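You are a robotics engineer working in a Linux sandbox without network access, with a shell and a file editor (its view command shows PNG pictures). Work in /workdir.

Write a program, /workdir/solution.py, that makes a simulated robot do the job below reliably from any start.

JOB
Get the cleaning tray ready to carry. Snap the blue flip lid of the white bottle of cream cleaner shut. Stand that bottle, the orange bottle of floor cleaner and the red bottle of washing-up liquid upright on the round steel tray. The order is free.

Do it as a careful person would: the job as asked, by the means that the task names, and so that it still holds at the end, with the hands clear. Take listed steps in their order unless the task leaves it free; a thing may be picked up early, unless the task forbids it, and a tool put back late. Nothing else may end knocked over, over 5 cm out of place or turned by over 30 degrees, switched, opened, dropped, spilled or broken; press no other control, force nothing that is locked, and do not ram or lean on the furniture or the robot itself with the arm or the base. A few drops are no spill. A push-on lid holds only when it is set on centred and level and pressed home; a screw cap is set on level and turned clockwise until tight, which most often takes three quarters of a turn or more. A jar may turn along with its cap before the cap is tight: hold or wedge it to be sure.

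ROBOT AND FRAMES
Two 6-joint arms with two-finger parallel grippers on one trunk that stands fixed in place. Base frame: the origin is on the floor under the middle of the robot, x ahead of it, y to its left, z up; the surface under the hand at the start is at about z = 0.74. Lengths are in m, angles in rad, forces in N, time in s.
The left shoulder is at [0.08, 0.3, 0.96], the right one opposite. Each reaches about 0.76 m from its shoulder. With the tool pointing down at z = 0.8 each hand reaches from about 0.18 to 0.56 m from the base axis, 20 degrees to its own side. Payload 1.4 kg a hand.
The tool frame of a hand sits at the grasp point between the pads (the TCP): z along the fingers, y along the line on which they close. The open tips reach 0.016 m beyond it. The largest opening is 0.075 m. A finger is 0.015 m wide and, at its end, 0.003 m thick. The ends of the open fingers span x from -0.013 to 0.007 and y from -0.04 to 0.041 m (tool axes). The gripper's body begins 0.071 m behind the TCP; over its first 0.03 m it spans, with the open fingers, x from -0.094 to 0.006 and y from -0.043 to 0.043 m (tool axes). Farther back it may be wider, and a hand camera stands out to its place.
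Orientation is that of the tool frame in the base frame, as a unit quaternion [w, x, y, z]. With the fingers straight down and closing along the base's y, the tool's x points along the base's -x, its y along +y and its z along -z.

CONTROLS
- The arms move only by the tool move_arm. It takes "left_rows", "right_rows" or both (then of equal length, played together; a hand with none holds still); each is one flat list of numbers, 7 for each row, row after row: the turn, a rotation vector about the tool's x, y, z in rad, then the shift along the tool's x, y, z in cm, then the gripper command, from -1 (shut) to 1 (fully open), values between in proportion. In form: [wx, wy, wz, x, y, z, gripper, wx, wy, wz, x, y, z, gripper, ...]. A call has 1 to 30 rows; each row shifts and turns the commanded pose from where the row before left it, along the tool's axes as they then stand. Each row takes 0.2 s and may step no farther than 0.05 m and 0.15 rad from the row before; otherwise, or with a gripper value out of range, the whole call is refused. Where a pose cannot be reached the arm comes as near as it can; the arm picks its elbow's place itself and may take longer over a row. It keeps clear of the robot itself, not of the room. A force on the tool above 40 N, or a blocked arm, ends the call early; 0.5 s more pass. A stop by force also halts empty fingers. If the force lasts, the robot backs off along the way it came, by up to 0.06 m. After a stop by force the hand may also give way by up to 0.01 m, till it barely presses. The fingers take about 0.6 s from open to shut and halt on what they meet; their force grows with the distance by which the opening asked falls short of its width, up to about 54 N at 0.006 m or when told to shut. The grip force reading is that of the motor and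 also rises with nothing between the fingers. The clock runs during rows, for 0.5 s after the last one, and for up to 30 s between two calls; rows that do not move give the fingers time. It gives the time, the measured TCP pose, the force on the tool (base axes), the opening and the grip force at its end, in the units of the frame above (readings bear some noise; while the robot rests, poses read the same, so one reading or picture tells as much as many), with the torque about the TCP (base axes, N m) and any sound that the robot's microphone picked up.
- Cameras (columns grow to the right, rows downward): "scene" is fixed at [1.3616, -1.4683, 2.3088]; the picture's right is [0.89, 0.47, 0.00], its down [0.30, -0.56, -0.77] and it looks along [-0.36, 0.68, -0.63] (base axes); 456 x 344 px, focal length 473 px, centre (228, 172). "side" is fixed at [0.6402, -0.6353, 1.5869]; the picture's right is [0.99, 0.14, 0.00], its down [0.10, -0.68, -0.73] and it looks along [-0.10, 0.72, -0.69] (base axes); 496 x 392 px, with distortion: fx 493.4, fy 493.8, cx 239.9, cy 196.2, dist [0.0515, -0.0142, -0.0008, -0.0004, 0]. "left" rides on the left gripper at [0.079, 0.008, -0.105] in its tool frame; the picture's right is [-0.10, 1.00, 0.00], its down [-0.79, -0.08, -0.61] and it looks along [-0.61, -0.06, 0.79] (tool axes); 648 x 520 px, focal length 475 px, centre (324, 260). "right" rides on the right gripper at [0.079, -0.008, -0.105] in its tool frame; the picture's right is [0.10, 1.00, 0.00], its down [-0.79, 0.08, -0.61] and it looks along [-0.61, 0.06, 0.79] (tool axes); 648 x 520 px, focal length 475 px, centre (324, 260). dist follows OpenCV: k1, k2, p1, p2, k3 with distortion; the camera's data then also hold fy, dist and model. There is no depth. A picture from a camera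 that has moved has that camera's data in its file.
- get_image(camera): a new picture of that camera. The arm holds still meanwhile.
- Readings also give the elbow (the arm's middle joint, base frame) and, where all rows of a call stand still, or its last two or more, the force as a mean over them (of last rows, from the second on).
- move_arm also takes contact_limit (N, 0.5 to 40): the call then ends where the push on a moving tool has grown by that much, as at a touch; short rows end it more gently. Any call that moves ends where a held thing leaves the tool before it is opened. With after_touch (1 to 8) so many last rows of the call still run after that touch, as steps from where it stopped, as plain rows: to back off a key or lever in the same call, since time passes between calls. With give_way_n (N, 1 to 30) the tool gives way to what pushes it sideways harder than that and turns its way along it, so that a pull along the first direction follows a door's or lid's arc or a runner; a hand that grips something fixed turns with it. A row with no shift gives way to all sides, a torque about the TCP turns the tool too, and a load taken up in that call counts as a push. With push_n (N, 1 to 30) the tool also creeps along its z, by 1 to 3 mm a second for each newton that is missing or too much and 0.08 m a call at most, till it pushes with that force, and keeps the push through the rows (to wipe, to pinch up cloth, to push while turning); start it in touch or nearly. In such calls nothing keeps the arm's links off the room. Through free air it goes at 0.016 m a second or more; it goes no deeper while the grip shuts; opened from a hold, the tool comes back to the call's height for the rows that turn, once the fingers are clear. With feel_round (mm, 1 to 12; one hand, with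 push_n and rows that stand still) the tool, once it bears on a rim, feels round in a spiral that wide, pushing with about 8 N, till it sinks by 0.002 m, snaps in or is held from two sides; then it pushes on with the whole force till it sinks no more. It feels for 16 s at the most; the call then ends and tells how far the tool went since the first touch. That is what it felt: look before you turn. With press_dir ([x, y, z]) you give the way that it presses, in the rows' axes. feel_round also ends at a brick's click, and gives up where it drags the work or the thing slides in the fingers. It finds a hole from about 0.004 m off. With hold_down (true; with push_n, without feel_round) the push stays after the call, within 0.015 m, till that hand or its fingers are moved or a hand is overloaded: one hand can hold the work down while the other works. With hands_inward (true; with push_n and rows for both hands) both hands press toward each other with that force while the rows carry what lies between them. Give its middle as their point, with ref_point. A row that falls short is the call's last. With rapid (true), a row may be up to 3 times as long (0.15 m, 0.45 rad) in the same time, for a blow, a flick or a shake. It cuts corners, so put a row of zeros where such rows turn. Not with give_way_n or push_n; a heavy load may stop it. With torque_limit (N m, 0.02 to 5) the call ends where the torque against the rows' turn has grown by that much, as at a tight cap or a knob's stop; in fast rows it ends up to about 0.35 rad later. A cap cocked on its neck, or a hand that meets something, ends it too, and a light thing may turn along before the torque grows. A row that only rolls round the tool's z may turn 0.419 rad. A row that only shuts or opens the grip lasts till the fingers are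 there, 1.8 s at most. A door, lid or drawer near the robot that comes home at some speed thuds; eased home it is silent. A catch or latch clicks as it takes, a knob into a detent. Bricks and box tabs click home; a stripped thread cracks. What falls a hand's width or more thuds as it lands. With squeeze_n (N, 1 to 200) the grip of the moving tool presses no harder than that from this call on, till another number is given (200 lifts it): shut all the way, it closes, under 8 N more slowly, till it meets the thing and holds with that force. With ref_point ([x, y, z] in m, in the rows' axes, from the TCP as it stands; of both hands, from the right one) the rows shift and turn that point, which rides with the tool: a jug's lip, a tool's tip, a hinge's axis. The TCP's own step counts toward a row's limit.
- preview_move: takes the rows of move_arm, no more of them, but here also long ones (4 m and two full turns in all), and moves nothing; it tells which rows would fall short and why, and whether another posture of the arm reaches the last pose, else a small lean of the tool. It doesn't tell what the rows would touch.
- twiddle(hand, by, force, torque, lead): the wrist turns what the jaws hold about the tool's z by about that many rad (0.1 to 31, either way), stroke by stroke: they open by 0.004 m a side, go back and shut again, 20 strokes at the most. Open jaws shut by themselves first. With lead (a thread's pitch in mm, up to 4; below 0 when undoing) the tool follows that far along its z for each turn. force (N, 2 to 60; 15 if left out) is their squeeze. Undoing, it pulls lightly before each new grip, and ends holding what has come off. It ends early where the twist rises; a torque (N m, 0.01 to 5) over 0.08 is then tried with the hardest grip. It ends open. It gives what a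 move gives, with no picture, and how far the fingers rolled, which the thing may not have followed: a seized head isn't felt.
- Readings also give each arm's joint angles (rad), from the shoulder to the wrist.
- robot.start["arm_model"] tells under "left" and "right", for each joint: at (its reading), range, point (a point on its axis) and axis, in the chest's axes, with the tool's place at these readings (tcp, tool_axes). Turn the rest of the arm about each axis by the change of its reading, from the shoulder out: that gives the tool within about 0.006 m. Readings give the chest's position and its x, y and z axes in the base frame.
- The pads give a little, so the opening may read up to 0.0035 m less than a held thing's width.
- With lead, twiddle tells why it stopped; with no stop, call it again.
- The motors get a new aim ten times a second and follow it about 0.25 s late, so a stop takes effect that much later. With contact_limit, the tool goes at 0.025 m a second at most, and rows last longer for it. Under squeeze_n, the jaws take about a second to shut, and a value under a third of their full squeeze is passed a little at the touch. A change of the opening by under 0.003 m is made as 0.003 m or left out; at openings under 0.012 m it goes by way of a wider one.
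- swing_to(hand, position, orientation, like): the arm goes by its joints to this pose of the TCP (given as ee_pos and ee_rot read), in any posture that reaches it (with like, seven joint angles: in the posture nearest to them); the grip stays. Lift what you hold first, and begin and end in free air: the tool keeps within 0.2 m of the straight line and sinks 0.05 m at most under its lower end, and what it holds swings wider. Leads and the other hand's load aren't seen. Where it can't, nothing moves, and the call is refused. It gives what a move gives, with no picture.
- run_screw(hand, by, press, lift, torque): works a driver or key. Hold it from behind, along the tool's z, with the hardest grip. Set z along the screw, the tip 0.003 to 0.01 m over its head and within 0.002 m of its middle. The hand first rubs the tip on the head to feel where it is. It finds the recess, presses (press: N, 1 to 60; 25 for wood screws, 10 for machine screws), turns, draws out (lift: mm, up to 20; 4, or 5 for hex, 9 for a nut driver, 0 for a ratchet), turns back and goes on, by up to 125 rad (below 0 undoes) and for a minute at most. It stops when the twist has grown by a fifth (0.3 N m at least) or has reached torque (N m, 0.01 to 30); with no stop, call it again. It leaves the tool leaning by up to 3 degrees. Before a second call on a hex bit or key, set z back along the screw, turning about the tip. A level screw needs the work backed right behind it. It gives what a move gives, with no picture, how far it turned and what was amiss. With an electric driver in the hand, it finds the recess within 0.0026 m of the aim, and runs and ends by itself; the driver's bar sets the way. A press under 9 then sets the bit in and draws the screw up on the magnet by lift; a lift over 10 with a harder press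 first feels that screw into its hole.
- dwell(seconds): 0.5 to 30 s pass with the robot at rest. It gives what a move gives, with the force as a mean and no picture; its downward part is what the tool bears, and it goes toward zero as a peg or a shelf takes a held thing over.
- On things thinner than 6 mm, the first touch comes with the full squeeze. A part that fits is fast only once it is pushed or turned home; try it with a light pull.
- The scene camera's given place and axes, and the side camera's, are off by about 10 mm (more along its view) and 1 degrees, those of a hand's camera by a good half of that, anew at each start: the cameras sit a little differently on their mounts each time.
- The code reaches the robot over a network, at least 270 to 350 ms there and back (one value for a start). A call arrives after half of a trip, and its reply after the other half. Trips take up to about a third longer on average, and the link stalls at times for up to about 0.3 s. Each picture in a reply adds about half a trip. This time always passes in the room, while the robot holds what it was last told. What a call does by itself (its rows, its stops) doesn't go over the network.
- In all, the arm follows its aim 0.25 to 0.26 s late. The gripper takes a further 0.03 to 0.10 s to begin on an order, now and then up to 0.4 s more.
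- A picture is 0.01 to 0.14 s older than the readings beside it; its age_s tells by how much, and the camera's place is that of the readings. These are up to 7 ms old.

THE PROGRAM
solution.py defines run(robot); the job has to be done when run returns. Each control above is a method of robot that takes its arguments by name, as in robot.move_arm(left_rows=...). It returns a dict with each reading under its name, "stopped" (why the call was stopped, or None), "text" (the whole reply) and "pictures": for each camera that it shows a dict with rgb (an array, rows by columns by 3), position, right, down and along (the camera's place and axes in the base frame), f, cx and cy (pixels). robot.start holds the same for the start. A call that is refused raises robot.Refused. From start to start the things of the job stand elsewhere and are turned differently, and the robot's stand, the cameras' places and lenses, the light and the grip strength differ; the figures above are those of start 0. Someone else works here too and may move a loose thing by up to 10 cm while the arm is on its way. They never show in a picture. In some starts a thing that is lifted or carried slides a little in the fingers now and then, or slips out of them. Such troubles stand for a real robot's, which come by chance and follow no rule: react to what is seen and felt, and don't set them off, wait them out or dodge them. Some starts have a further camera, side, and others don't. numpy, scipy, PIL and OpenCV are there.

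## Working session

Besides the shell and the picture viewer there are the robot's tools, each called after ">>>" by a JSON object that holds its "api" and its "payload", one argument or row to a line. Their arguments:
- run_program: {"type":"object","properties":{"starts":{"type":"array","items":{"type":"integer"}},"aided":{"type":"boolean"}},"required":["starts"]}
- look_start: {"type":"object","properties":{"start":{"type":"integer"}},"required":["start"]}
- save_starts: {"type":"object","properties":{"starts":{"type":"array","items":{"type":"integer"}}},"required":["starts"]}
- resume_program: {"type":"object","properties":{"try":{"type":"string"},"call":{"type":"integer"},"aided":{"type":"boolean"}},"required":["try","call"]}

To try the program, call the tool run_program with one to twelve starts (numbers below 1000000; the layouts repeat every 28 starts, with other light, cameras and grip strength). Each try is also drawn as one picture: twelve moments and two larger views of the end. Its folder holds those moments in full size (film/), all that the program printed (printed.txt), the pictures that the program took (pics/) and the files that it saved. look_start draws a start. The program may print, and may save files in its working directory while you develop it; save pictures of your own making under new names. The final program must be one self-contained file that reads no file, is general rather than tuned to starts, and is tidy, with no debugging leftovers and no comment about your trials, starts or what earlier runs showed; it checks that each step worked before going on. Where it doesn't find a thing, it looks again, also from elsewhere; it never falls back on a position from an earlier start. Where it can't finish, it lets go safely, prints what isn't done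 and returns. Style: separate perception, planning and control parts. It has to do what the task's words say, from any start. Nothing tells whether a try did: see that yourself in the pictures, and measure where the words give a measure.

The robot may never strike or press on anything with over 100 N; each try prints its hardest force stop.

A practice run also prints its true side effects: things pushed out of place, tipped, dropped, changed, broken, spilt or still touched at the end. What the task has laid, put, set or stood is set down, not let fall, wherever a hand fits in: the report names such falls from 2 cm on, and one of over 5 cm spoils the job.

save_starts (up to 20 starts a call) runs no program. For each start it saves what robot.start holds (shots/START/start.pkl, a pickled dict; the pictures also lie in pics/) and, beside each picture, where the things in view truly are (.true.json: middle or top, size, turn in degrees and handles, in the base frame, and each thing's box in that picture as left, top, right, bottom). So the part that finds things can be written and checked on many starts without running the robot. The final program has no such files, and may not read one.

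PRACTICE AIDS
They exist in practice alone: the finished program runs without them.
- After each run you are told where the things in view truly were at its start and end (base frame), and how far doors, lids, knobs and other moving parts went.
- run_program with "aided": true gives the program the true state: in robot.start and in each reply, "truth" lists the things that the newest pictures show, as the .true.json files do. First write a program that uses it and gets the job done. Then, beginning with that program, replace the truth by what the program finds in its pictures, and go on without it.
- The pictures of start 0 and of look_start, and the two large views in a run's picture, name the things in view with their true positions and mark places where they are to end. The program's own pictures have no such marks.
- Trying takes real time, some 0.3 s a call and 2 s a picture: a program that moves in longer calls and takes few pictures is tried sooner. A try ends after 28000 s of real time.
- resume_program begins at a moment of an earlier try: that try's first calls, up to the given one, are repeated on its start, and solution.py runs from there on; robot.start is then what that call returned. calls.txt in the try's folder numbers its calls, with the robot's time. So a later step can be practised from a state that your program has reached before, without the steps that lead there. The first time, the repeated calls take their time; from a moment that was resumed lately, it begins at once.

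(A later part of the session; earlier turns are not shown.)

>>> {"api": "run_program", "payload": {
  "starts": [20,48],
  "aided": true
}}

```text
start 20: the program ran to its end; ended at 328 s after 267 calls; force stops 0; side effects: none; picture: runs/015_start20/film.png
truly, at the start (base frame, m): cream cleaner flip lid middle [0.662, -0.178, 0.964], turned to 110.0 degrees (shut 0.0, open 150.0); cream cleaner middle [0.632, -0.173, 0.843], turned -100.0 degrees; round tray middle [0.666, 0.223, 0.763], turned -27.0 degrees; cleaner bottle middle [0.482, -0.075, 0.864], turned -55.0 degrees; washing-up liquid middle [0.457, 0.085, 0.852], turned -25.0 degrees; lid middle [0.482, -0.075, 0.979], turned -55.0 degrees
truly, at the end (base frame, m): cream cleaner flip lid middle [0.662, -0.178, 0.964], turned to 110.0 degrees (shut 0.0, open 150.0); cream cleaner middle [0.632, -0.173, 0.843], turned -100.0 degrees; round tray middle [0.666, 0.223, 0.763], turned -27.0 degrees; cleaner bottle middle [0.539, -0.09, 0.864], turned -54.0 degrees; washing-up liquid middle [0.489, 0.06, 0.853], turned -23.0 degrees; lid middle [0.54, -0.09, 0.98], turned -54.0 degrees
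truly, parts that move: cream cleaner flip lid turns from 0 (shut) to 150 (open) degrees: 110 at the start, 110 to 110 on the way, 110 at the end
washing-up liquid 0.96 0 [0.4575 0.0852 0.9588] gap 0.017 0.017 slid mm 2.2 tilt 1 weight [6.6 4.6 5.5] 54.8
washing-up liquid 0.953 0 [0.462  0.08   0.9527] gap 0.0295 0.0295 slid mm 2.8 tilt 1 weight [6.5 4.3 5.5] 54.9
washing-up liquid 0.946 0 [0.4658 0.0759 0.945 ] gap 0.03 0.0299 slid mm 6.1 tilt 1 weight [6.5 4.  5.8] 54.5
washing-up liquid 0.939 0 [0.4705 0.071  0.9384] gap 0.0299 0.0299 slid mm 2.7 tilt 1 weight [6.5 3.5 5.7] 55.1
LIMIT [-0.5086  0.4041  2.5124 -1.5374 -0.0018 -0.0016]
washing-up liquid 0.932 0 [0.4764 0.0683 0.9299] gap 0.03 stopped (left hand): the held thing left the tool; the commanded pose is now the measured one
washing-up liquid 0.953 0.5 [0.4778 0.0648 0.9549] gap 0.0294 0.0294 slid mm 3.1 tilt 2 weight [6.3 4.3 4.6] 55.2
washing-up liquid 0.96 0.9 [0.48   0.0653 0.9607] gap 0.0295 0.0295 slid mm 1.1 tilt 1 weight [6.7 3.3 5.1] 55.0
cleaner bottle 0.985 0 [ 0.4813 -0.0738  0.9838] gap 0.0393 0.0389 slid mm 4.8 tilt 1 weight [11.4  9.6 10.7] 54.9
cleaner bottle 0.978 0 [ 0.4957 -0.0763  0.9767] gap 0.039 0.0385 slid mm 7.7 tilt 2 weight [12.   8.6 10.6] 51.8
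cleaner bottle 0.97 0 [ 0.5101 -0.0765  0.97  ] gap 0.0383 0.038 slid mm 4.7 tilt 2 weight [12.4  9.5 10.3] 50.7
cleaner bottle 0.962 0 [ 0.5228 -0.0757  0.9678] gap 0.038 0.0379 slid mm 5.7 tilt 4 weight [12.   9.  10.1] 51.4
cleaner bottle 0.98 0.8 [ 0.5324 -0.0895  0.982 ] gap 0.0389 0.0387 slid mm 4.4 tilt 0 weight [10.5 10.4  9.6] 53.1

start 48: the program ran to its end; ended at 327 s after 283 calls; force stops 0; side effects: none; picture: runs/015_start48/film.png
truly, at the start (base frame, m): cream cleaner flip lid middle [0.662, -0.178, 0.964], turned to 110.0 degrees (shut 0.0, open 150.0); cream cleaner middle [0.632, -0.173, 0.843], turned -100.0 degrees; round tray middle [0.666, 0.223, 0.763], turned -27.0 degrees; cleaner bottle middle [0.482, -0.075, 0.864], turned -55.0 degrees; washing-up liquid middle [0.457, 0.085, 0.852], turned -25.0 degrees; lid middle [0.482, -0.075, 0.979], turned -55.0 degrees
truly, at the end (base frame, m): cream cleaner flip lid middle [0.662, -0.178, 0.964], turned to 110.0 degrees (shut 0.0, open 150.0); cream cleaner middle [0.632, -0.173, 0.843], turned -100.0 degrees; round tray middle [0.666, 0.223, 0.763], turned -27.0 degrees; cleaner bottle middle [0.539, -0.094, 0.864], turned -54.0 degrees; washing-up liquid middle [0.489, 0.065, 0.853], turned -24.0 degrees; lid middle [0.539, -0.094, 0.979], turned -54.0 degrees
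truly, parts that move: cream cleaner flip lid turns from 0 (shut) to 150 (open) degrees: 110 at the start, 110 to 110 on the way, 110 at the end
washing-up liquid 0.96 0 [0.4571 0.0851 0.9586] gap 0.017 0.017 slid mm 1.3 tilt 2 weight [6.5 3.6 5.5] 55.3
washing-up liquid 0.953 0 [0.46   0.0802 0.9515] gap 0.0296 0.0296 slid mm 2.1 tilt 1 weight [5.2 3.6 6.2] 55.3
washing-up liquid 0.946 0 [0.4658 0.0754 0.9444] gap 0.03 0.03 slid mm 3.3 tilt 2 weight [4.7 4.4 5.6] 54.8
washing-up liquid 0.939 0 [0.4723 0.0715 0.9376] gap 0.03 0.03 slid mm 3.3 tilt 2 weight [5.9 4.6 5.1] 55.1
LIMIT [-0.5057  0.4026  2.5115 -1.5513 -0.0013 -0.    ]
washing-up liquid 0.932 0 [0.4755 0.0692 0.9319] gap 0.03 0.03 slid mm 3.2 tilt 1 weight [6.1 3.9 5.9] 54.3
LIMIT [-0.5059  0.4478  2.4921 -1.5623  0.0014 -0.0016]
washing-up liquid 0.953 0.5 [0.4823 0.0663 0.956 ] gap 0.0292 0.0292 slid mm 2.3 tilt 1 weight [6.6 5.1 4.7] 54.9
washing-up liquid 0.96 0.9 [0.4851 0.0666 0.9602] gap 0.0292 0.0292 slid mm 1.5 tilt 0 weight [7.  3.3 5.4] 54.9
cleaner bottle 0.985 0 [ 0.4816 -0.0735  0.9844] gap 0.0392 0.0389 slid mm 5.2 tilt 1 weight [11.8  8.5 10.7] 55.0
cleaner bottle 0.978 0 [ 0.4932 -0.0759  0.9768] gap 0.0392 0.0389 slid mm 5.5 tilt 1 weight [12.   8.9 10.7] 52.2
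cleaner bottle 0.97 0 [ 0.5062 -0.0801  0.9708] gap 0.0385 0.0381 slid mm 4.9 tilt 3 weight [11.6  9.  10.7] 52.3
cleaner bottle 0.962 0 [ 0.5228 -0.0798  0.9683] gap 0.0381 0.0377 slid mm 5.0 tilt 4 weight [11.4  8.2 10.5] 52.6
cleaner bottle 0.98 0.8 [ 0.5318 -0.0948  0.9819] gap 0.0389 0.0389 slid mm 3.9 tilt 0 weight [10.7 11.5  9.8] 54.5
```

```bash
cd /workdir; ls; ls dev runs; cat dev/kin2.py; cat dev/ctl2.py
```

```text
dev
last.sh
mont.py
pics
runs
shots
solution.py
start0
tab.py
v
dev:
blk.py
ctl.py
ctl2.py
kin.py
kin2.py
p1.py
p2.py
p3.py
p4.py
p5.py
p6.py
p7.py

runs:
003_start0
004_start0
005_start0
006_start0
007_start6
008_start6
009_start3
010_start3
011_start6
012_start4
013_start4
014_start20
015_start20
015_start48
import pickle, time
import cv2
import numpy as np
from scipy.spatial.transform import Rotation

UP = np.array([0.0, 0.0, 1.0])
SIDE = {"left": 1, "right": -1}
UPPER_ARM, FOREARM, FOREARM_KINK = 0.264, np.hypot(0.245, 0.06), np.arctan2(0.06, 0.245)
SHOULDER_OFFSET, WRIST_LINK, TCP_ALONG, TCP_ACROSS = 0.02, 0.074, 0.1663, 0.044
JOINT_LOW = np.array([-2.5, -1.535, 0.30, -1.535, -1.53, -1.92])
JOINT_HIGH = np.array([2.5, 2.059, 3.054, 1.535, 1.53, 1.92])
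STIFFNESS = np.array([80.0, 80.0, 80.0, 10.0, 10.0, 10.0])
def turn(v): return cv2.Rodrigues(np.asarray(v, float))[0]
def turn_of(R): return Rotation.from_matrix(R).as_rotvec()
def heading(a): return np.array([np.cos(a), np.sin(a), 0.0])
def wrap(a, period=2*np.pi): return (a + period/2) % period - period/2
def tool_axes(azimuth, pitch, roll=0.0):
    z = heading(azimuth)*np.cos(pitch) - UP*np.sin(pitch)
    y = heading(azimuth + np.pi/2)
    return np.stack([np.cross(y, z), y, z], 1) @ turn([0, 0, roll])
def arm_base(hand): return np.array([0.06, 0.3*SIDE[hand], 0.96])
def chain(hand, q):
    e, n = heading(q[0]), heading(q[0] + np.pi/2)
    lift = lambda a: e*np.cos(a) + UP*np.sin(a)
    a1 = np.pi/2 - q[1]
    shoulder = arm_base(hand) + SHOULDER_OFFSET*e
    elbow = shoulder + UPPER_ARM*lift(a1)
    wrist = elbow + FOREARM*lift(a1 - q[2] + FOREARM_KINK)
    u = lift(a1 - q[2] - q[3]); x0 = np.cross(n, u)
    hub = wrist + WRIST_LINK*u
    z = u*np.cos(q[4]) + n*np.sin(q[4])
    x = x0*np.cos(q[5]) + np.cross(z, x0)*np.sin(q[5])
    R = np.stack([x, np.cross(z, x), z], 1)
    return hub + TCP_ALONG*z + TCP_ACROSS*x, R, np.array([arm_base(hand), shoulder, elbow, wrist, hub, hub]), np.array([UP, n, n, n, -x0, z])
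def ik(hand, p, R):
    base = arm_base(hand)
    hub = p - TCP_ALONG*R[:, 2] - TCP_ACROSS*R[:, 0]
    az = np.arctan2(hub[1]-base[1], hub[0]-base[0]); e, n = heading(az), heading(az+np.pi/2)
    z = R[:, 2]; el = np.arctan2(z[2], z@e); u = e*np.cos(el) + UP*np.sin(el)
    w = hub - WRIST_LINK*u - base; r, h = w@e - SHOULDER_OFFSET, w[2]
    c = (r*r + h*h - UPPER_ARM**2 - FOREARM**2)/(2*UPPER_ARM*FOREARM)
    if abs(c) > 1: return None
    bend = np.arccos(c)
    a1 = np.arctan2(h, r) + np.arctan2(FOREARM*np.sin(bend), UPPER_ARM + FOREARM*c)
    x0 = np.cross(n, u)
    return np.array([az, np.pi/2 - a1, FOREARM_KINK + bend, wrap(a1 - bend - FOREARM_KINK - el), np.arcsin(np.clip(z@n, -1, 1)), np.arctan2(R[:, 0]@np.cross(z, x0), R[:, 0]@x0)])
def read_q(hand, j):
    s = -SIDE[hand]; return np.array([s*j[0], j[1], j[3], j[4], s*(np.pi/2 - j[5]), s*j[6]])
def robot_q(hand, q):
    s = -SIDE[hand]; return [float(v) for v in (s*q[0], q[1], 0, q[2], q[3], np.pi/2 - s*q[4], s*q[5])]
def torques(hand, q, force, at=np.zeros(3)):
    p, R, pts, axes = chain(hand, q)
    return np.sum(axes*np.cross(p + R@at - pts, force), 1)
def quat_to_R(q): return Rotation.from_quat([q[1],q[2],q[3],q[0]]).as_matrix()
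def R_to_quat(R):
    x,y,z,w=Rotation.from_matrix(R).as_quat(); return [float(w),float(x),float(y),float(z)]
np.set_printoptions(precision=4,suppress=True,linewidth=200)
LOG=[];ARMS={}
class Arm:
    def __init__(s,robot,hand):
        s.robot=robot;s.hand=hand;s.grip=1.;s.read(robot.start);s.qc=s.q.copy();s.qd=s.q.copy();s.force=np.zeros(3);s.at=np.zeros(3);s.trim=np.zeros(6);ARMS[hand]=s
    def read(s,r):
        h=s.hand;s.r=r
        s.p=np.array(r[h+'_ee_pos']);s.R=quat_to_R(r[h+'_ee_rot']);s.F=np.array(r[h+'_ft_force']);s.gap=r[h+'_finger_gap'];s.q=read_q(h,r[h+'_joint angles'])
    @property
    def cp(s): return chain(s.hand,s.qd)[0]
    @property
    def cR(s): return chain(s.hand,s.qd)[1]
    def go(s,p=None,R=None,force=None,step=.03,astep=.1,tag='',still=0,trim=None,n=1,joint=False,**kw):
        p0,R0=s.cp,s.cR;p=p0 if p is None else np.array(p,float);R=R0 if R is None else R
        f0=s.force;f1=f0 if force is None else np.array(force,float);t0=s.trim;t1=t0 if trim is None else trim
        w=turn_of(R0.T@R);n=max(n,int(np.ceil(max(np.linalg.norm(p-p0)/step,np.linalg.norm(w)/astep,np.linalg.norm(f1-f0)/1.5))))
        rows=[];cp,cR=chain(s.hand,s.qc)[:2];q0=s.qd;q1=ik(s.hand,p,R)
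        if joint: n=max(n,int(np.abs(q1-q0).max()/.06)+1)
        for i in range(1,n+1):
            a=i/n;qd=q0+a*(q1-q0) if joint else ik(s.hand,p0+a*(p-p0),R0@turn(a*w))
            qc=qd+torques(s.hand,qd,f0+a*(f1-f0),s.at)/STIFFNESS+t0+a*(t1-t0)
            if (qc<JOINT_LOW).any() or (qc>JOINT_HIGH).any(): print('LIMIT',qc);qc=np.clip(qc,JOINT_LOW,JOINT_HIGH)
            np_,nR=chain(s.hand,qc)[:2];rows.append([*turn_of(cR.T@nR),*(cR.T@(np_-cp)*100),s.grip]);cp,cR=np_,nR
        rows+=[[0]*6+[s.grip]]*still
        for i in range(0,len(rows),30):
            r=s.robot.move_arm(**{s.hand+'_rows':[float(v) for x in rows[i:i+30] for v in x]},**kw)
        s.qd,s.qc,s.force,s.trim=qd,qc,f1,t1;s.read(r);s.show(tag)
        if r['stopped']:
            s.dwell_resync()
        return r
    def dwell_resync(s):
        s.qc=read_q(s.hand,s.robot.dwell(seconds=.5)[s.hand+'_joint angles'])
        p,R=chain(s.hand,s.qc)[:2]
        s.read(s.robot.swing_to(hand=s.hand,position=[float(v) for v in p],orientation=R_to_quat(R),like=robot_q(s.hand,s.qc)))
        s.qd=s.qc.copy();f=s.force;s.force=np.zeros(3);s.trim=np.zeros(6);s.show('resync');s.blocked=True
    def hop(s,p=None,R=None,force=None,trim=None,tag='hop'):
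        p=s.cp if p is None else np.array(p,float);R=s.cR if R is None else R
        if force is not None: s.force=np.array(force,float)
        if trim is not None: s.trim=trim
        s.qd=ik(s.hand,p,R);s.qc=s.qd+torques(s.hand,s.qd,s.force,s.at)/STIFFNESS+s.trim
        if (s.qc<JOINT_LOW).any() or (s.qc>JOINT_HIGH).any(): print('LIMIT',s.qc);s.qc=np.clip(s.qc,JOINT_LOW,JOINT_HIGH)
        p,R=chain(s.hand,s.qc)[:2];t0=s.r['time_s']
        r=s.robot.swing_to(hand=s.hand,position=[float(v) for v in p],orientation=R_to_quat(R),like=robot_q(s.hand,s.qc));s.read(r);s.show(tag+f" T={r['time_s']-t0:.1f} off={np.linalg.norm(p-s.p):.3f}");return r
    def swing(s,p,R,tag=''): return s.go(p,R,joint=True,tag=tag)
    def settle(s,n=2,tag='settle'):
        for i in range(n):
            if np.linalg.norm(s.cp-s.p)<.002: break
            s.go(trim=s.trim+.8*(s.qd-s.q),tag=tag)
    def setgrip(s,g,n=4,**kw):
        s.grip=g;return s.go(still=n,tag='grip',**kw)
    def show(s,tag):
        r=s.r
        LOG.append((tag,'move',dict(r,hand=s.hand,qc=s.qc.copy(),qd=s.qd.copy(),force=s.force.copy())))
        ex=[x for x in r['text'].split('\n') if not any(k in x for k in ('_ee_','_ft_','finger_gap','gripper_force','joint angles','_elbow','chest','time_s','joints allow','mean force','stops so far'))]
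        if ex: print('   !!',ex)
        print(f"{tag} {s.hand[0]}",s.p.round(3),'dp',((s.p-s.cp)*1000).round(1),'dq',np.degrees(s.q-s.qd).round(1),'F',s.F,s.gap)
def snap(robot,cam,tag=''):
    r=robot.get_image(camera=cam);r['q']={h:a.q.copy() for h,a in ARMS.items()};r['gap']={h:a.gap for h,a in ARMS.items()};r['force']={h:a.force.copy() for h,a in ARMS.items()};LOG.append((tag,cam,r));return r
def dump(): pickle.dump(LOG,open('log.pkl','wb'))
def truth(r,name): return [x for x in r['truth'] if x['name']==name][0]
def tell(robot,names,cam='side',tag=''):
    r=snap(robot,cam,tag)
    print('   T',tag,[[t[k] for k in t if k in('centre','yaw','tilt','now','foot_top_z')] for t in [truth(r,n) for n in names]])
    return r
W_,LID,O_,R_,T_='cream cleaner','cream cleaner flip lid','cleaner bottle','washing-up liquid','round tray'
def hops(A,p=None,R=None,force=None,step=.04,astep=.15,tag='hop'):
    p0,R0,f0=A.cp,A.cR,A.force.copy();p=p0 if p is None else np.array(p,float);R=R0 if R is None else R;f1=f0 if force is None else np.array(force,float)
    w=turn_of(R0.T@R);n=max(1,int(np.ceil(max(np.linalg.norm(p-p0)/step,np.linalg.norm(w)/astep,np.linalg.norm(f1-f0)/3))))
    for i in range(1,n+1): r=A.hop(p0+(p-p0)*i/n,R0@turn(w*i/n),f0+(f1-f0)*i/n,tag=tag)
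    return r
def resync(A):
    A.qd=A.q.copy();A.force=np.zeros(3);A.trim=np.zeros(6);A.hop()
def fine(A,p,R,n=3):
    hops(A,p,R)
    for i in range(n):
        if np.linalg.norm(A.p-A.cp)<.0015: break
        A.hop(trim=A.trim+.8*(A.qd-A.q))
def setdown(A,z):
    p=A.cp;p[2]=z-.015;hops(A,p,step=.012);p=A.p.copy();A.trim=np.zeros(6);hops(A,p,force=[0,0,0]);A.setgrip(1,n=2)
```

```bash
cd /workdir; cat dev/p7.py; cat mont.py; cat tab.py; cat last.sh; python tab.py 2>/dev/null | head -80
```

```text
def run(robot):
  try: run2(robot)
  finally: dump()
def run2(robot):
    A=Arm(robot,'left');B=Arm(robot,'right');Arm.show=lambda s,t:None
    for X in (A,B):
        X.go(X.cp+[0,0,.08],tag='up');X.go(X.cp+[0,0,.12],tool_axes(0,1.0),tag='up')
    B.swing((.35,-.3,1.09),tool_axes(.3,.9))
    for X,name,Wt,tests in [(A,R_,6,[(.96,0),(.953,0),(.946,0),(.939,0),(.932,0),(.953,.5),(.96,.9)]),(B,O_,11,[(.985,0),(.978,0),(.97,0),(.962,0),(.98,.8)])]:
      for z,pitch in tests:
        c=np.array(truth(snap(robot,'side'),name)['centre']);g=np.array([c[0],c[1],z]);d=g-arm_base(X.hand);R=tool_axes(np.arctan2(d[1],d[0]),pitch)
        if X.p[2]>1.05: X.swing(g-R[:,2]*.09+[0,0,.06],R)
        X.go(g-R[:,2]*.05,R);fine(X,g,R);X.setgrip(-1);g0=X.gap;p0=X.p.copy();snap(robot,X.hand)
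        hops(X,force=UP*Wt);r=hops(X,g+[0,0,.02])
        if r['stopped']: print(name,z,pitch,p0,'gap',g0,r['stopped']);resync(X);X.setgrip(1,n=2)
        else:
            hops(X,g+[0,0,.04]);up=X.q-X.qd;hops(X,g+[0,0,.015]);dn=X.q-X.qd
            t=truth(snap(robot,'side'),name);per=torques(X.hand,X.q,UP)/STIFFNESS
            print(name,z,pitch,p0,'gap',g0,X.gap,'slid mm',round(1000*((X.p[2]-p0[2])-(t['centre'][2]-c[2])),1),'tilt',t['tilt'],'weight',(Wt-(up+dn)[1:4]/2/per[1:4]).round(1),X.r[X.hand+'_gripper_force'])
            setdown(X,z)
        X.go(X.cp-R[:,2]*.05)
      X.go(X.cp+[0,0,.1])
import cv2,sys,numpy as np,os
def mont(files,cols,out,scale=1,labels=None):
    ims=[]
    for i,f in enumerate(files):
        im=cv2.imread(f) if isinstance(f,str) else f
        if im is None: im=np.zeros((100,100,3),np.uint8)
        im=cv2.resize(im,None,fx=scale,fy=scale,interpolation=cv2.INTER_CUBIC if scale>1 else cv2.INTER_AREA)
        cv2.putText(im,labels[i] if labels else str(f)[-30:],(3,14),0,0.5,(0,255,0),1)
        ims.append(im)
    H=max(i.shape[0] for i in ims);W=max(i.shape[1] for i in ims)
    rows=(len(ims)+cols-1)//cols
    M=np.zeros((rows*H,cols*W,3),np.uint8)
    for i,im in enumerate(ims):
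        M[(i//cols)*H:(i//cols)*H+im.shape[0],(i%cols)*W:(i%cols)*W+im.shape[1]]=im
    cv2.imwrite(out,M)
import json,pickle,glob,numpy as np
for s in range(40):
    d=pickle.load(open(f'shots/{s}/start.pkl','rb'))
    t=json.load(open(f'shots/{s}/pics/000_scene.true.json'))['things']
    print('==',s,list(d['pictures']),'scene',d['pictures']['scene']['position'],d['pictures']['scene']['rgb'].shape,d['pictures']['scene']['f'],d['left_ee_pos'],d['right_ee_pos'],d['chest position'])
    for x in t:
        if 'size' in x: print('   ',x['name'],x['centre'],x['size'],x['yaw'],x['foot_top_z'],x.get('box'))
        else: print('   ',x['name'],x['centre'],x['handles'],x['axis'],x['pivot'],x['now'])
ls -d runs/*/ | sort -V | tail -${1:-1}
== 0 ['scene', 'right', 'left', 'side'] scene [ 1.3616 -1.4683  2.3088] (344, 456, 3) 472.6 [0.3944, 0.2994, 0.891] [0.3978, -0.2995, 0.8842] [0.0001, -0.0001, 0.9601]
    cream cleaner flip lid [0.463, 0.045, 0.964] [[0.461, 0.049, 0.986]] [-0.91, -0.42, 0.0] [0.467, 0.036, 0.947] 110.0
    cream cleaner [0.476, 0.018, 0.843] [0.08, 0.046, 0.205] 25.0 [0.74, 0.945] [194, 168, 211, 205]
    round tray [0.67, -0.132, 0.763] [0.3, 0.285, 0.046] -62.0 [0.74, 0.786] [191, 206, 257, 254]
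    cleaner bottle [0.547, 0.12, 0.864] [0.1, 0.062, 0.248] 38.0 [0.74, 0.988] [215, 160, 236, 199]
    washing-up liquid [0.784, 0.207, 0.852] [0.078, 0.05, 0.225] 82.0 [0.74, 0.965] [269, 163, 284, 204]
    lid [0.547, 0.12, 0.979] [0.04, 0.04, 0.024] 38.0 [0.967, 0.991] [222, 153, 230, 161]
== 1 ['scene', 'right', 'left', 'side'] scene [0.9545 0.9137 1.7971] (344, 456, 3) 472.6 [0.3982, 0.2996, 0.8856] [0.3067, -0.2977, 0.8843] [0.0001, -0.0003, 0.9602]
    cream cleaner flip lid [0.501, -0.206, 0.964] [[0.502, -0.202, 0.986]] [-0.92, 0.4, 0.0] [0.497, -0.216, 0.947] 110.0
    cream cleaner [0.489, -0.234, 0.843] [0.08, 0.046, 0.205] -23.0 [0.74, 0.945] [247, 142, 273, 193]
    round tray [0.805, -0.112, 0.763] [0.3, 0.285, 0.046] -56.0 [0.74, 0.786] [124, 189, 223, 259]
    cleaner bottle [0.543, 0.095, 0.864] [0.1, 0.062, 0.248] 0.0 [0.74, 0.988] [261, 207, 301, 272]
    washing-up liquid [0.79, 0.233, 0.852] [0.078, 0.05, 0.225] 69.0 [0.74, 0.965] [195, 264, 217, 336]
    lid [0.543, 0.095, 0.979] [0.04, 0.04, 0.024] 0.0 [0.967, 0.991] [277, 194, 293, 211]
== 2 ['scene', 'right', 'left', 'side'] scene [1.4085 0.0254 1.5893] (344, 456, 3) 455.7 [0.4978, 0.3033, 0.8676] [0.3973, -0.3019, 0.8844] [-0.0, -0.0, 0.9601]
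    cream cleaner flip lid [0.484, -0.121, 0.964] [[0.487, -0.119, 0.986]] [-0.47, 0.88, 0.0] [0.475, -0.126, 0.947] 110.0
    cream cleaner [0.457, -0.135, 0.843] [0.08, 0.046, 0.205] -62.0 [0.74, 0.945] [141, 158, 175, 229]
    round tray [0.812, 0.139, 0.763] [0.3, 0.285, 0.046] -149.0 [0.74, 0.786] [202, 265, 346, 344]
    cleaner bottle [0.52, 0.041, 0.864] [0.1, 0.062, 0.248] -108.0 [0.74, 0.988] [205, 170, 245, 245]
    washing-up liquid [0.414, 0.237, 0.852] [0.078, 0.05, 0.225] -136.0 [0.74, 0.965] [280, 143, 309, 218]
    lid [0.52, 0.041, 0.979] [0.04, 0.04, 0.024] -108.0 [0.967, 0.991] [217, 155, 233, 173]
== 3 ['scene', 'right', 'left', 'side'] scene [0.7527 0.4854 1.7257] (344, 456, 3) 447.1 [0.3941, 0.2974, 0.8877] [0.3966, -0.3028, 0.8844] [0.0002, 0.0001, 0.96]
    cream cleaner flip lid [0.54, 0.011, 0.964] [[0.541, 0.007, 0.986]] [0.97, 0.24, 0.0] [0.537, 0.021, 0.947] 110.0
    cream cleaner [0.532, 0.04, 0.843] [0.08, 0.046, 0.205] -166.0 [0.74, 0.945] [255, 190, 291, 244]
    round tray [0.757, -0.26, 0.763] [0.3, 0.285, 0.046] -58.0 [0.74, 0.786] [92, 119, 207, 211]
    cleaner bottle [0.581, 0.139, 0.864] [0.1, 0.062, 0.248] -62.0 [0.74, 0.988] [245, 236, 292, 305]
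    washing-up liquid [0.771, 0.192, 0.852] [0.078, 0.05, 0.225] -72.0 [0.74, 0.965] [169, 295, 206, 344]
    lid [0.581, 0.139, 0.979] [0.04, 0.04, 0.024] -62.0 [0.967, 0.991] [261, 227, 283, 251]
== 4 ['scene', 'right', 'left', 'side'] scene [1.2356 0.3429 1.7902] (344, 456, 3) 472.6 [0.1611, 0.5402, 0.8662] [0.3972, -0.3003, 0.8845] [0.0, 0.0, 0.96]
    cream cleaner flip lid [0.399, 0.338, 0.964] [[0.396, 0.335, 0.986]] [0.58, -0.81, 0.0] [0.407, 0.344, 0.947] 110.0
    cream cleaner [0.424, 0.356, 0.843] [0.08, 0.046, 0.205] 126.0 [0.74, 0.945] [183, 184, 213, 250]
    round tray [0.574, 0.713, 0.763] [0.3, 0.285, 0.046] -121.0 [0.74, 0.786] [284, 216, 403, 314]
    cleaner bottle [0.317, 0.603, 0.864] [0.1, 0.062, 0.248] 139.0 [0.74, 0.988] [266, 147, 296, 214]
    washing-up liquid [0.294, 0.744, 0.852] [0.078, 0.05, 0.225] 55.0 [0.74, 0.965] [310, 134, 342, 199]
    lid [0.317, 0.603, 0.979] [0.04, 0.04, 0.024] 139.0 [0.967, 0.991] [277, 134, 292, 150]
== 5 ['scene', 'right', 'left', 'side'] scene [ 0.8975 -0.8605  1.813 ] (344, 456, 3) 472.6 [0.3999, 0.3001, 0.8853] [0.3976, -0.3008, 0.8847] [0.0, 0.0001, 0.96]
    cream cleaner flip lid [0.552, -0.272, 0.964] [[0.555, -0.275, 0.986]] [0.74, 0.67, 0.0] [0.545, -0.264, 0.947] 110.0
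    cream cleaner [0.532, -0.249, 0.843] [0.08, 0.046, 0.205] -138.0 [0.74, 0.945] [173, 214, 209, 276]
    round tray [0.782, -0.021, 0.763] [0.3, 0.285, 0.046] 12.0 [0.74, 0.786] [254, 181, 364, 267]
    cleaner bottle [0.495, -0.043, 0.864] [0.1, 0.062, 0.248] -88.0 [0.74, 0.988] [195, 155, 223, 221]
    washing-up liquid [0.592, 0.217, 0.852] [0.078, 0.05, 0.225] 178.0 [0.74, 0.965] [257, 103, 283, 165]
    lid [0.495, -0.043, 0.979] [0.04, 0.04, 0.024] -88.0 [0.967, 0.991] [199, 142, 214, 158]
== 6 ['scene', 'right', 'left', 'side'] scene [ 1.5796 -0.2049  1.649 ] (344, 456, 3) 472.6 [0.3991, 0.3012, 0.8861] [0.398, -0.3024, 0.8846] [0.0, 0.0001, 0.96]
    cream cleaner flip lid [0.699, -0.25, 0.964] [[0.703, -0.249, 0.986]] [-0.21, 0.98, 0.0] [0.689, -0.252, 0.947] 110.0
    cream cleaner [0.67, -0.257, 0.843] [0.08, 0.046, 0.205] -78.0 [0.74, 0.945] [101, 196, 139, 269]
    round tray [0.713, 0.1, 0.763] [0.3, 0.285, 0.046] 162.0 [0.74, 0.786] [204, 205, 317, 284]
    cleaner bottle [0.467, -0.103, 0.864] [0.1, 0.062, 0.248] -43.0 [0.74, 0.988] [154, 144, 186, 215]
    washing-up liquid [0.329, 0.013, 0.852] [0.078, 0.05, 0.225] 47.0 [0.74, 0.965] [189, 114, 213, 180]
    lid [0.467, -0.103, 0.979] [0.04, 0.04, 0.024] -43.0 [0.967, 0.991] [160, 131, 175, 146]
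== 7 ['scene', 'right', 'left', 'side'] scene [ 0.6846 -0.7858  1.4866] (344, 456, 3) 363.6 [0.3979, 0.3001, 0.886] [0.3977, -0.2997, 0.8845] [0.0001, 0.0002, 0.9601]
    cream cleaner flip lid [0.478, -0.079, 0.964] [[0.478, -0.083, 0.986]] [1.0, -0.03, 0.0] [0.478, -0.069, 0.947] 110.0
    cream cleaner [0.479, -0.049, 0.843] [0.08, 0.046, 0.205] 178.0 [0.74, 0.945] [165, 183, 194, 250]
    round tray [0.8, -0.131, 0.763] [0.3, 0.285, 0.046] 96.0 [0.74, 0.786] [237, 224, 356, 314]
    cleaner bottle [0.595, 0.148, 0.864] [0.1, 0.062, 0.248] -33.0 [0.74, 0.988] [211, 146, 241, 211]
    washing-up liquid [0.806, 0.378, 0.852] [0.078, 0.05, 0.225] 0.0 [0.74, 0.965] [277, 114, 301, 172]
    lid [0.595, 0.148, 0.979] [0.04, 0.04, 0.024] -33.0 [0.967, 0.991] [219, 134, 232, 147]
== 8 ['scene', 'right', 'left', 'side'] scene [1.0189 0.6848 1.4276] (344, 456, 3) 472.6 [0.497, 0.2973, 0.8603] [0.3976, -0.2987, 0.8842] [0.0, -0.0002, 0.96]
    cream cleaner flip lid [0.504, 0.051, 0.964] [[0.508, 0.053, 0.986]] [-0.51, 0.86, 0.0] [0.495, 0.045, 0.947] 110.0
    cream cleaner [0.478, 0.035, 0.843] [0.08, 0.046, 0.205] -59.0 [0.74, 0.945] [172, 173, 211, 263]
    round tray [0.742, 0.09, 0.763] [0.3, 0.285, 0.046] -98.0 [0.74, 0.786] [11, 263, 186, 344]
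    cleaner bottle [0.38, 0.227, 0.864] [0.1, 0.062, 0.248] 23.0 [0.74, 0.988] [272, 188, 311, 286]
    washing-up liquid [0.354, 0.358, 0.852] [0.078, 0.05, 0.225] -44.0 [0.74, 0.965] [328, 205, 378, 310]
    lid [0.38, 0.227, 0.979] [0.04, 0.04, 0.024] 23.0 [0.967, 0.991] [298, 173, 307, 190]
== 9 ['scene', 'right', 'left', 'side'] scene [ 1.4677 -0.5647  1.575 ] (344, 456, 3) 472.6 [0.3985, 0.2998, 0.8856] [0.3059, -0.2999, 0.884] [-0.0002, 0.0, 0.9599]
    cream cleaner flip lid [0.536, -0.276, 0.964] [[0.539, -0.278, 0.986]] [0.62, 0.79, 0.0] [0.528, -0.269, 0.947] 110.0
    cream cleaner [0.512, -0.257, 0.843] [0.08, 0.046, 0.205] -128.0 [0.74, 0.945] [131, 166, 167, 240]
    round tray [0.754, -0.201, 0.763] [0.3, 0.285, 0.046] 179.0 [0.74, 0.786] [146, 231, 277, 327]
    cleaner bottle [0.58, 0.029, 0.864] [0.1, 0.062, 0.248] -173.0 [0.74, 0.988] [242, 149, 275, 226]
    washing-up liquid [0.573, 0.2, 0.852] [0.078, 0.05, 0.225] 29.0 [0.74, 0.965] [292, 130, 322, 204]
    lid [0.58, 0.029, 0.979] [0.04, 0.04, 0.024] -173.0 [0.967, 0.991] [252, 135, 268, 150]
== 10 ['scene', 'right', 'left', 'side'] scene [ 0.4815 -0.5794  1.6049] (344, 456, 3) 385.2 [0.307, 0.2995, 0.8842] [0.3987, -0.3001, 0.8837] [0.0001, 0.0001, 0.9601]
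    cream cleaner flip lid [0.325, 0.202, 0.964] [[0.326, 0.205, 0.986]] [-0.95, 0.31, 0.0] [0.322, 0.192, 0.947] 110.0
    cream cleaner [0.315, 0.173, 0.843] [0.08, 0.046, 0.205] -18.0 [0.74, 0.945] [163, 185, 194, 247]
    round tray [0.705, 0.09, 0.763] [0.3, 0.285, 0.046] -33.0 [0.74, 0.786] [263, 219, 375, 309]
    cleaner bottle [0.49, 0.375, 0.864] [0.1, 0.062, 0.248] -88.0 [0.74, 0.988] [231, 144, 252, 206]
    washing-up liquid [0.634, 0.482, 0.852] [0.078, 0.05, 0.225] -28.0 [0.74, 0.965] [270, 124, 296, 184]
    lid [0.49, 0.375, 0.979] [0.04, 0.04, 0.024] -88.0 [0.967, 0.991] [236, 132, 249, 145]
== 11 ['scene', 'right', 'left', 'side'] scene [ 0.9766 -0.6592  1.5654] (344, 456, 3) 402.5 [0.3978, 0.2998, 0.8886] [0.4951, -0.3012, 0.8878] [0.0, 0.0001, 0.96]
    cream cleaner flip lid [0.441, -0.288, 0.964] [[0.445, -0.29, 0.986]] [0.52, 0.86, 0.0] [0.432, -0.282, 0.947] 110.0
    cream cleaner [0.415, -0.272, 0.843] [0.08, 0.046, 0.205] -121.0 [0.74, 0.945] [101, 188, 145, 259]
```

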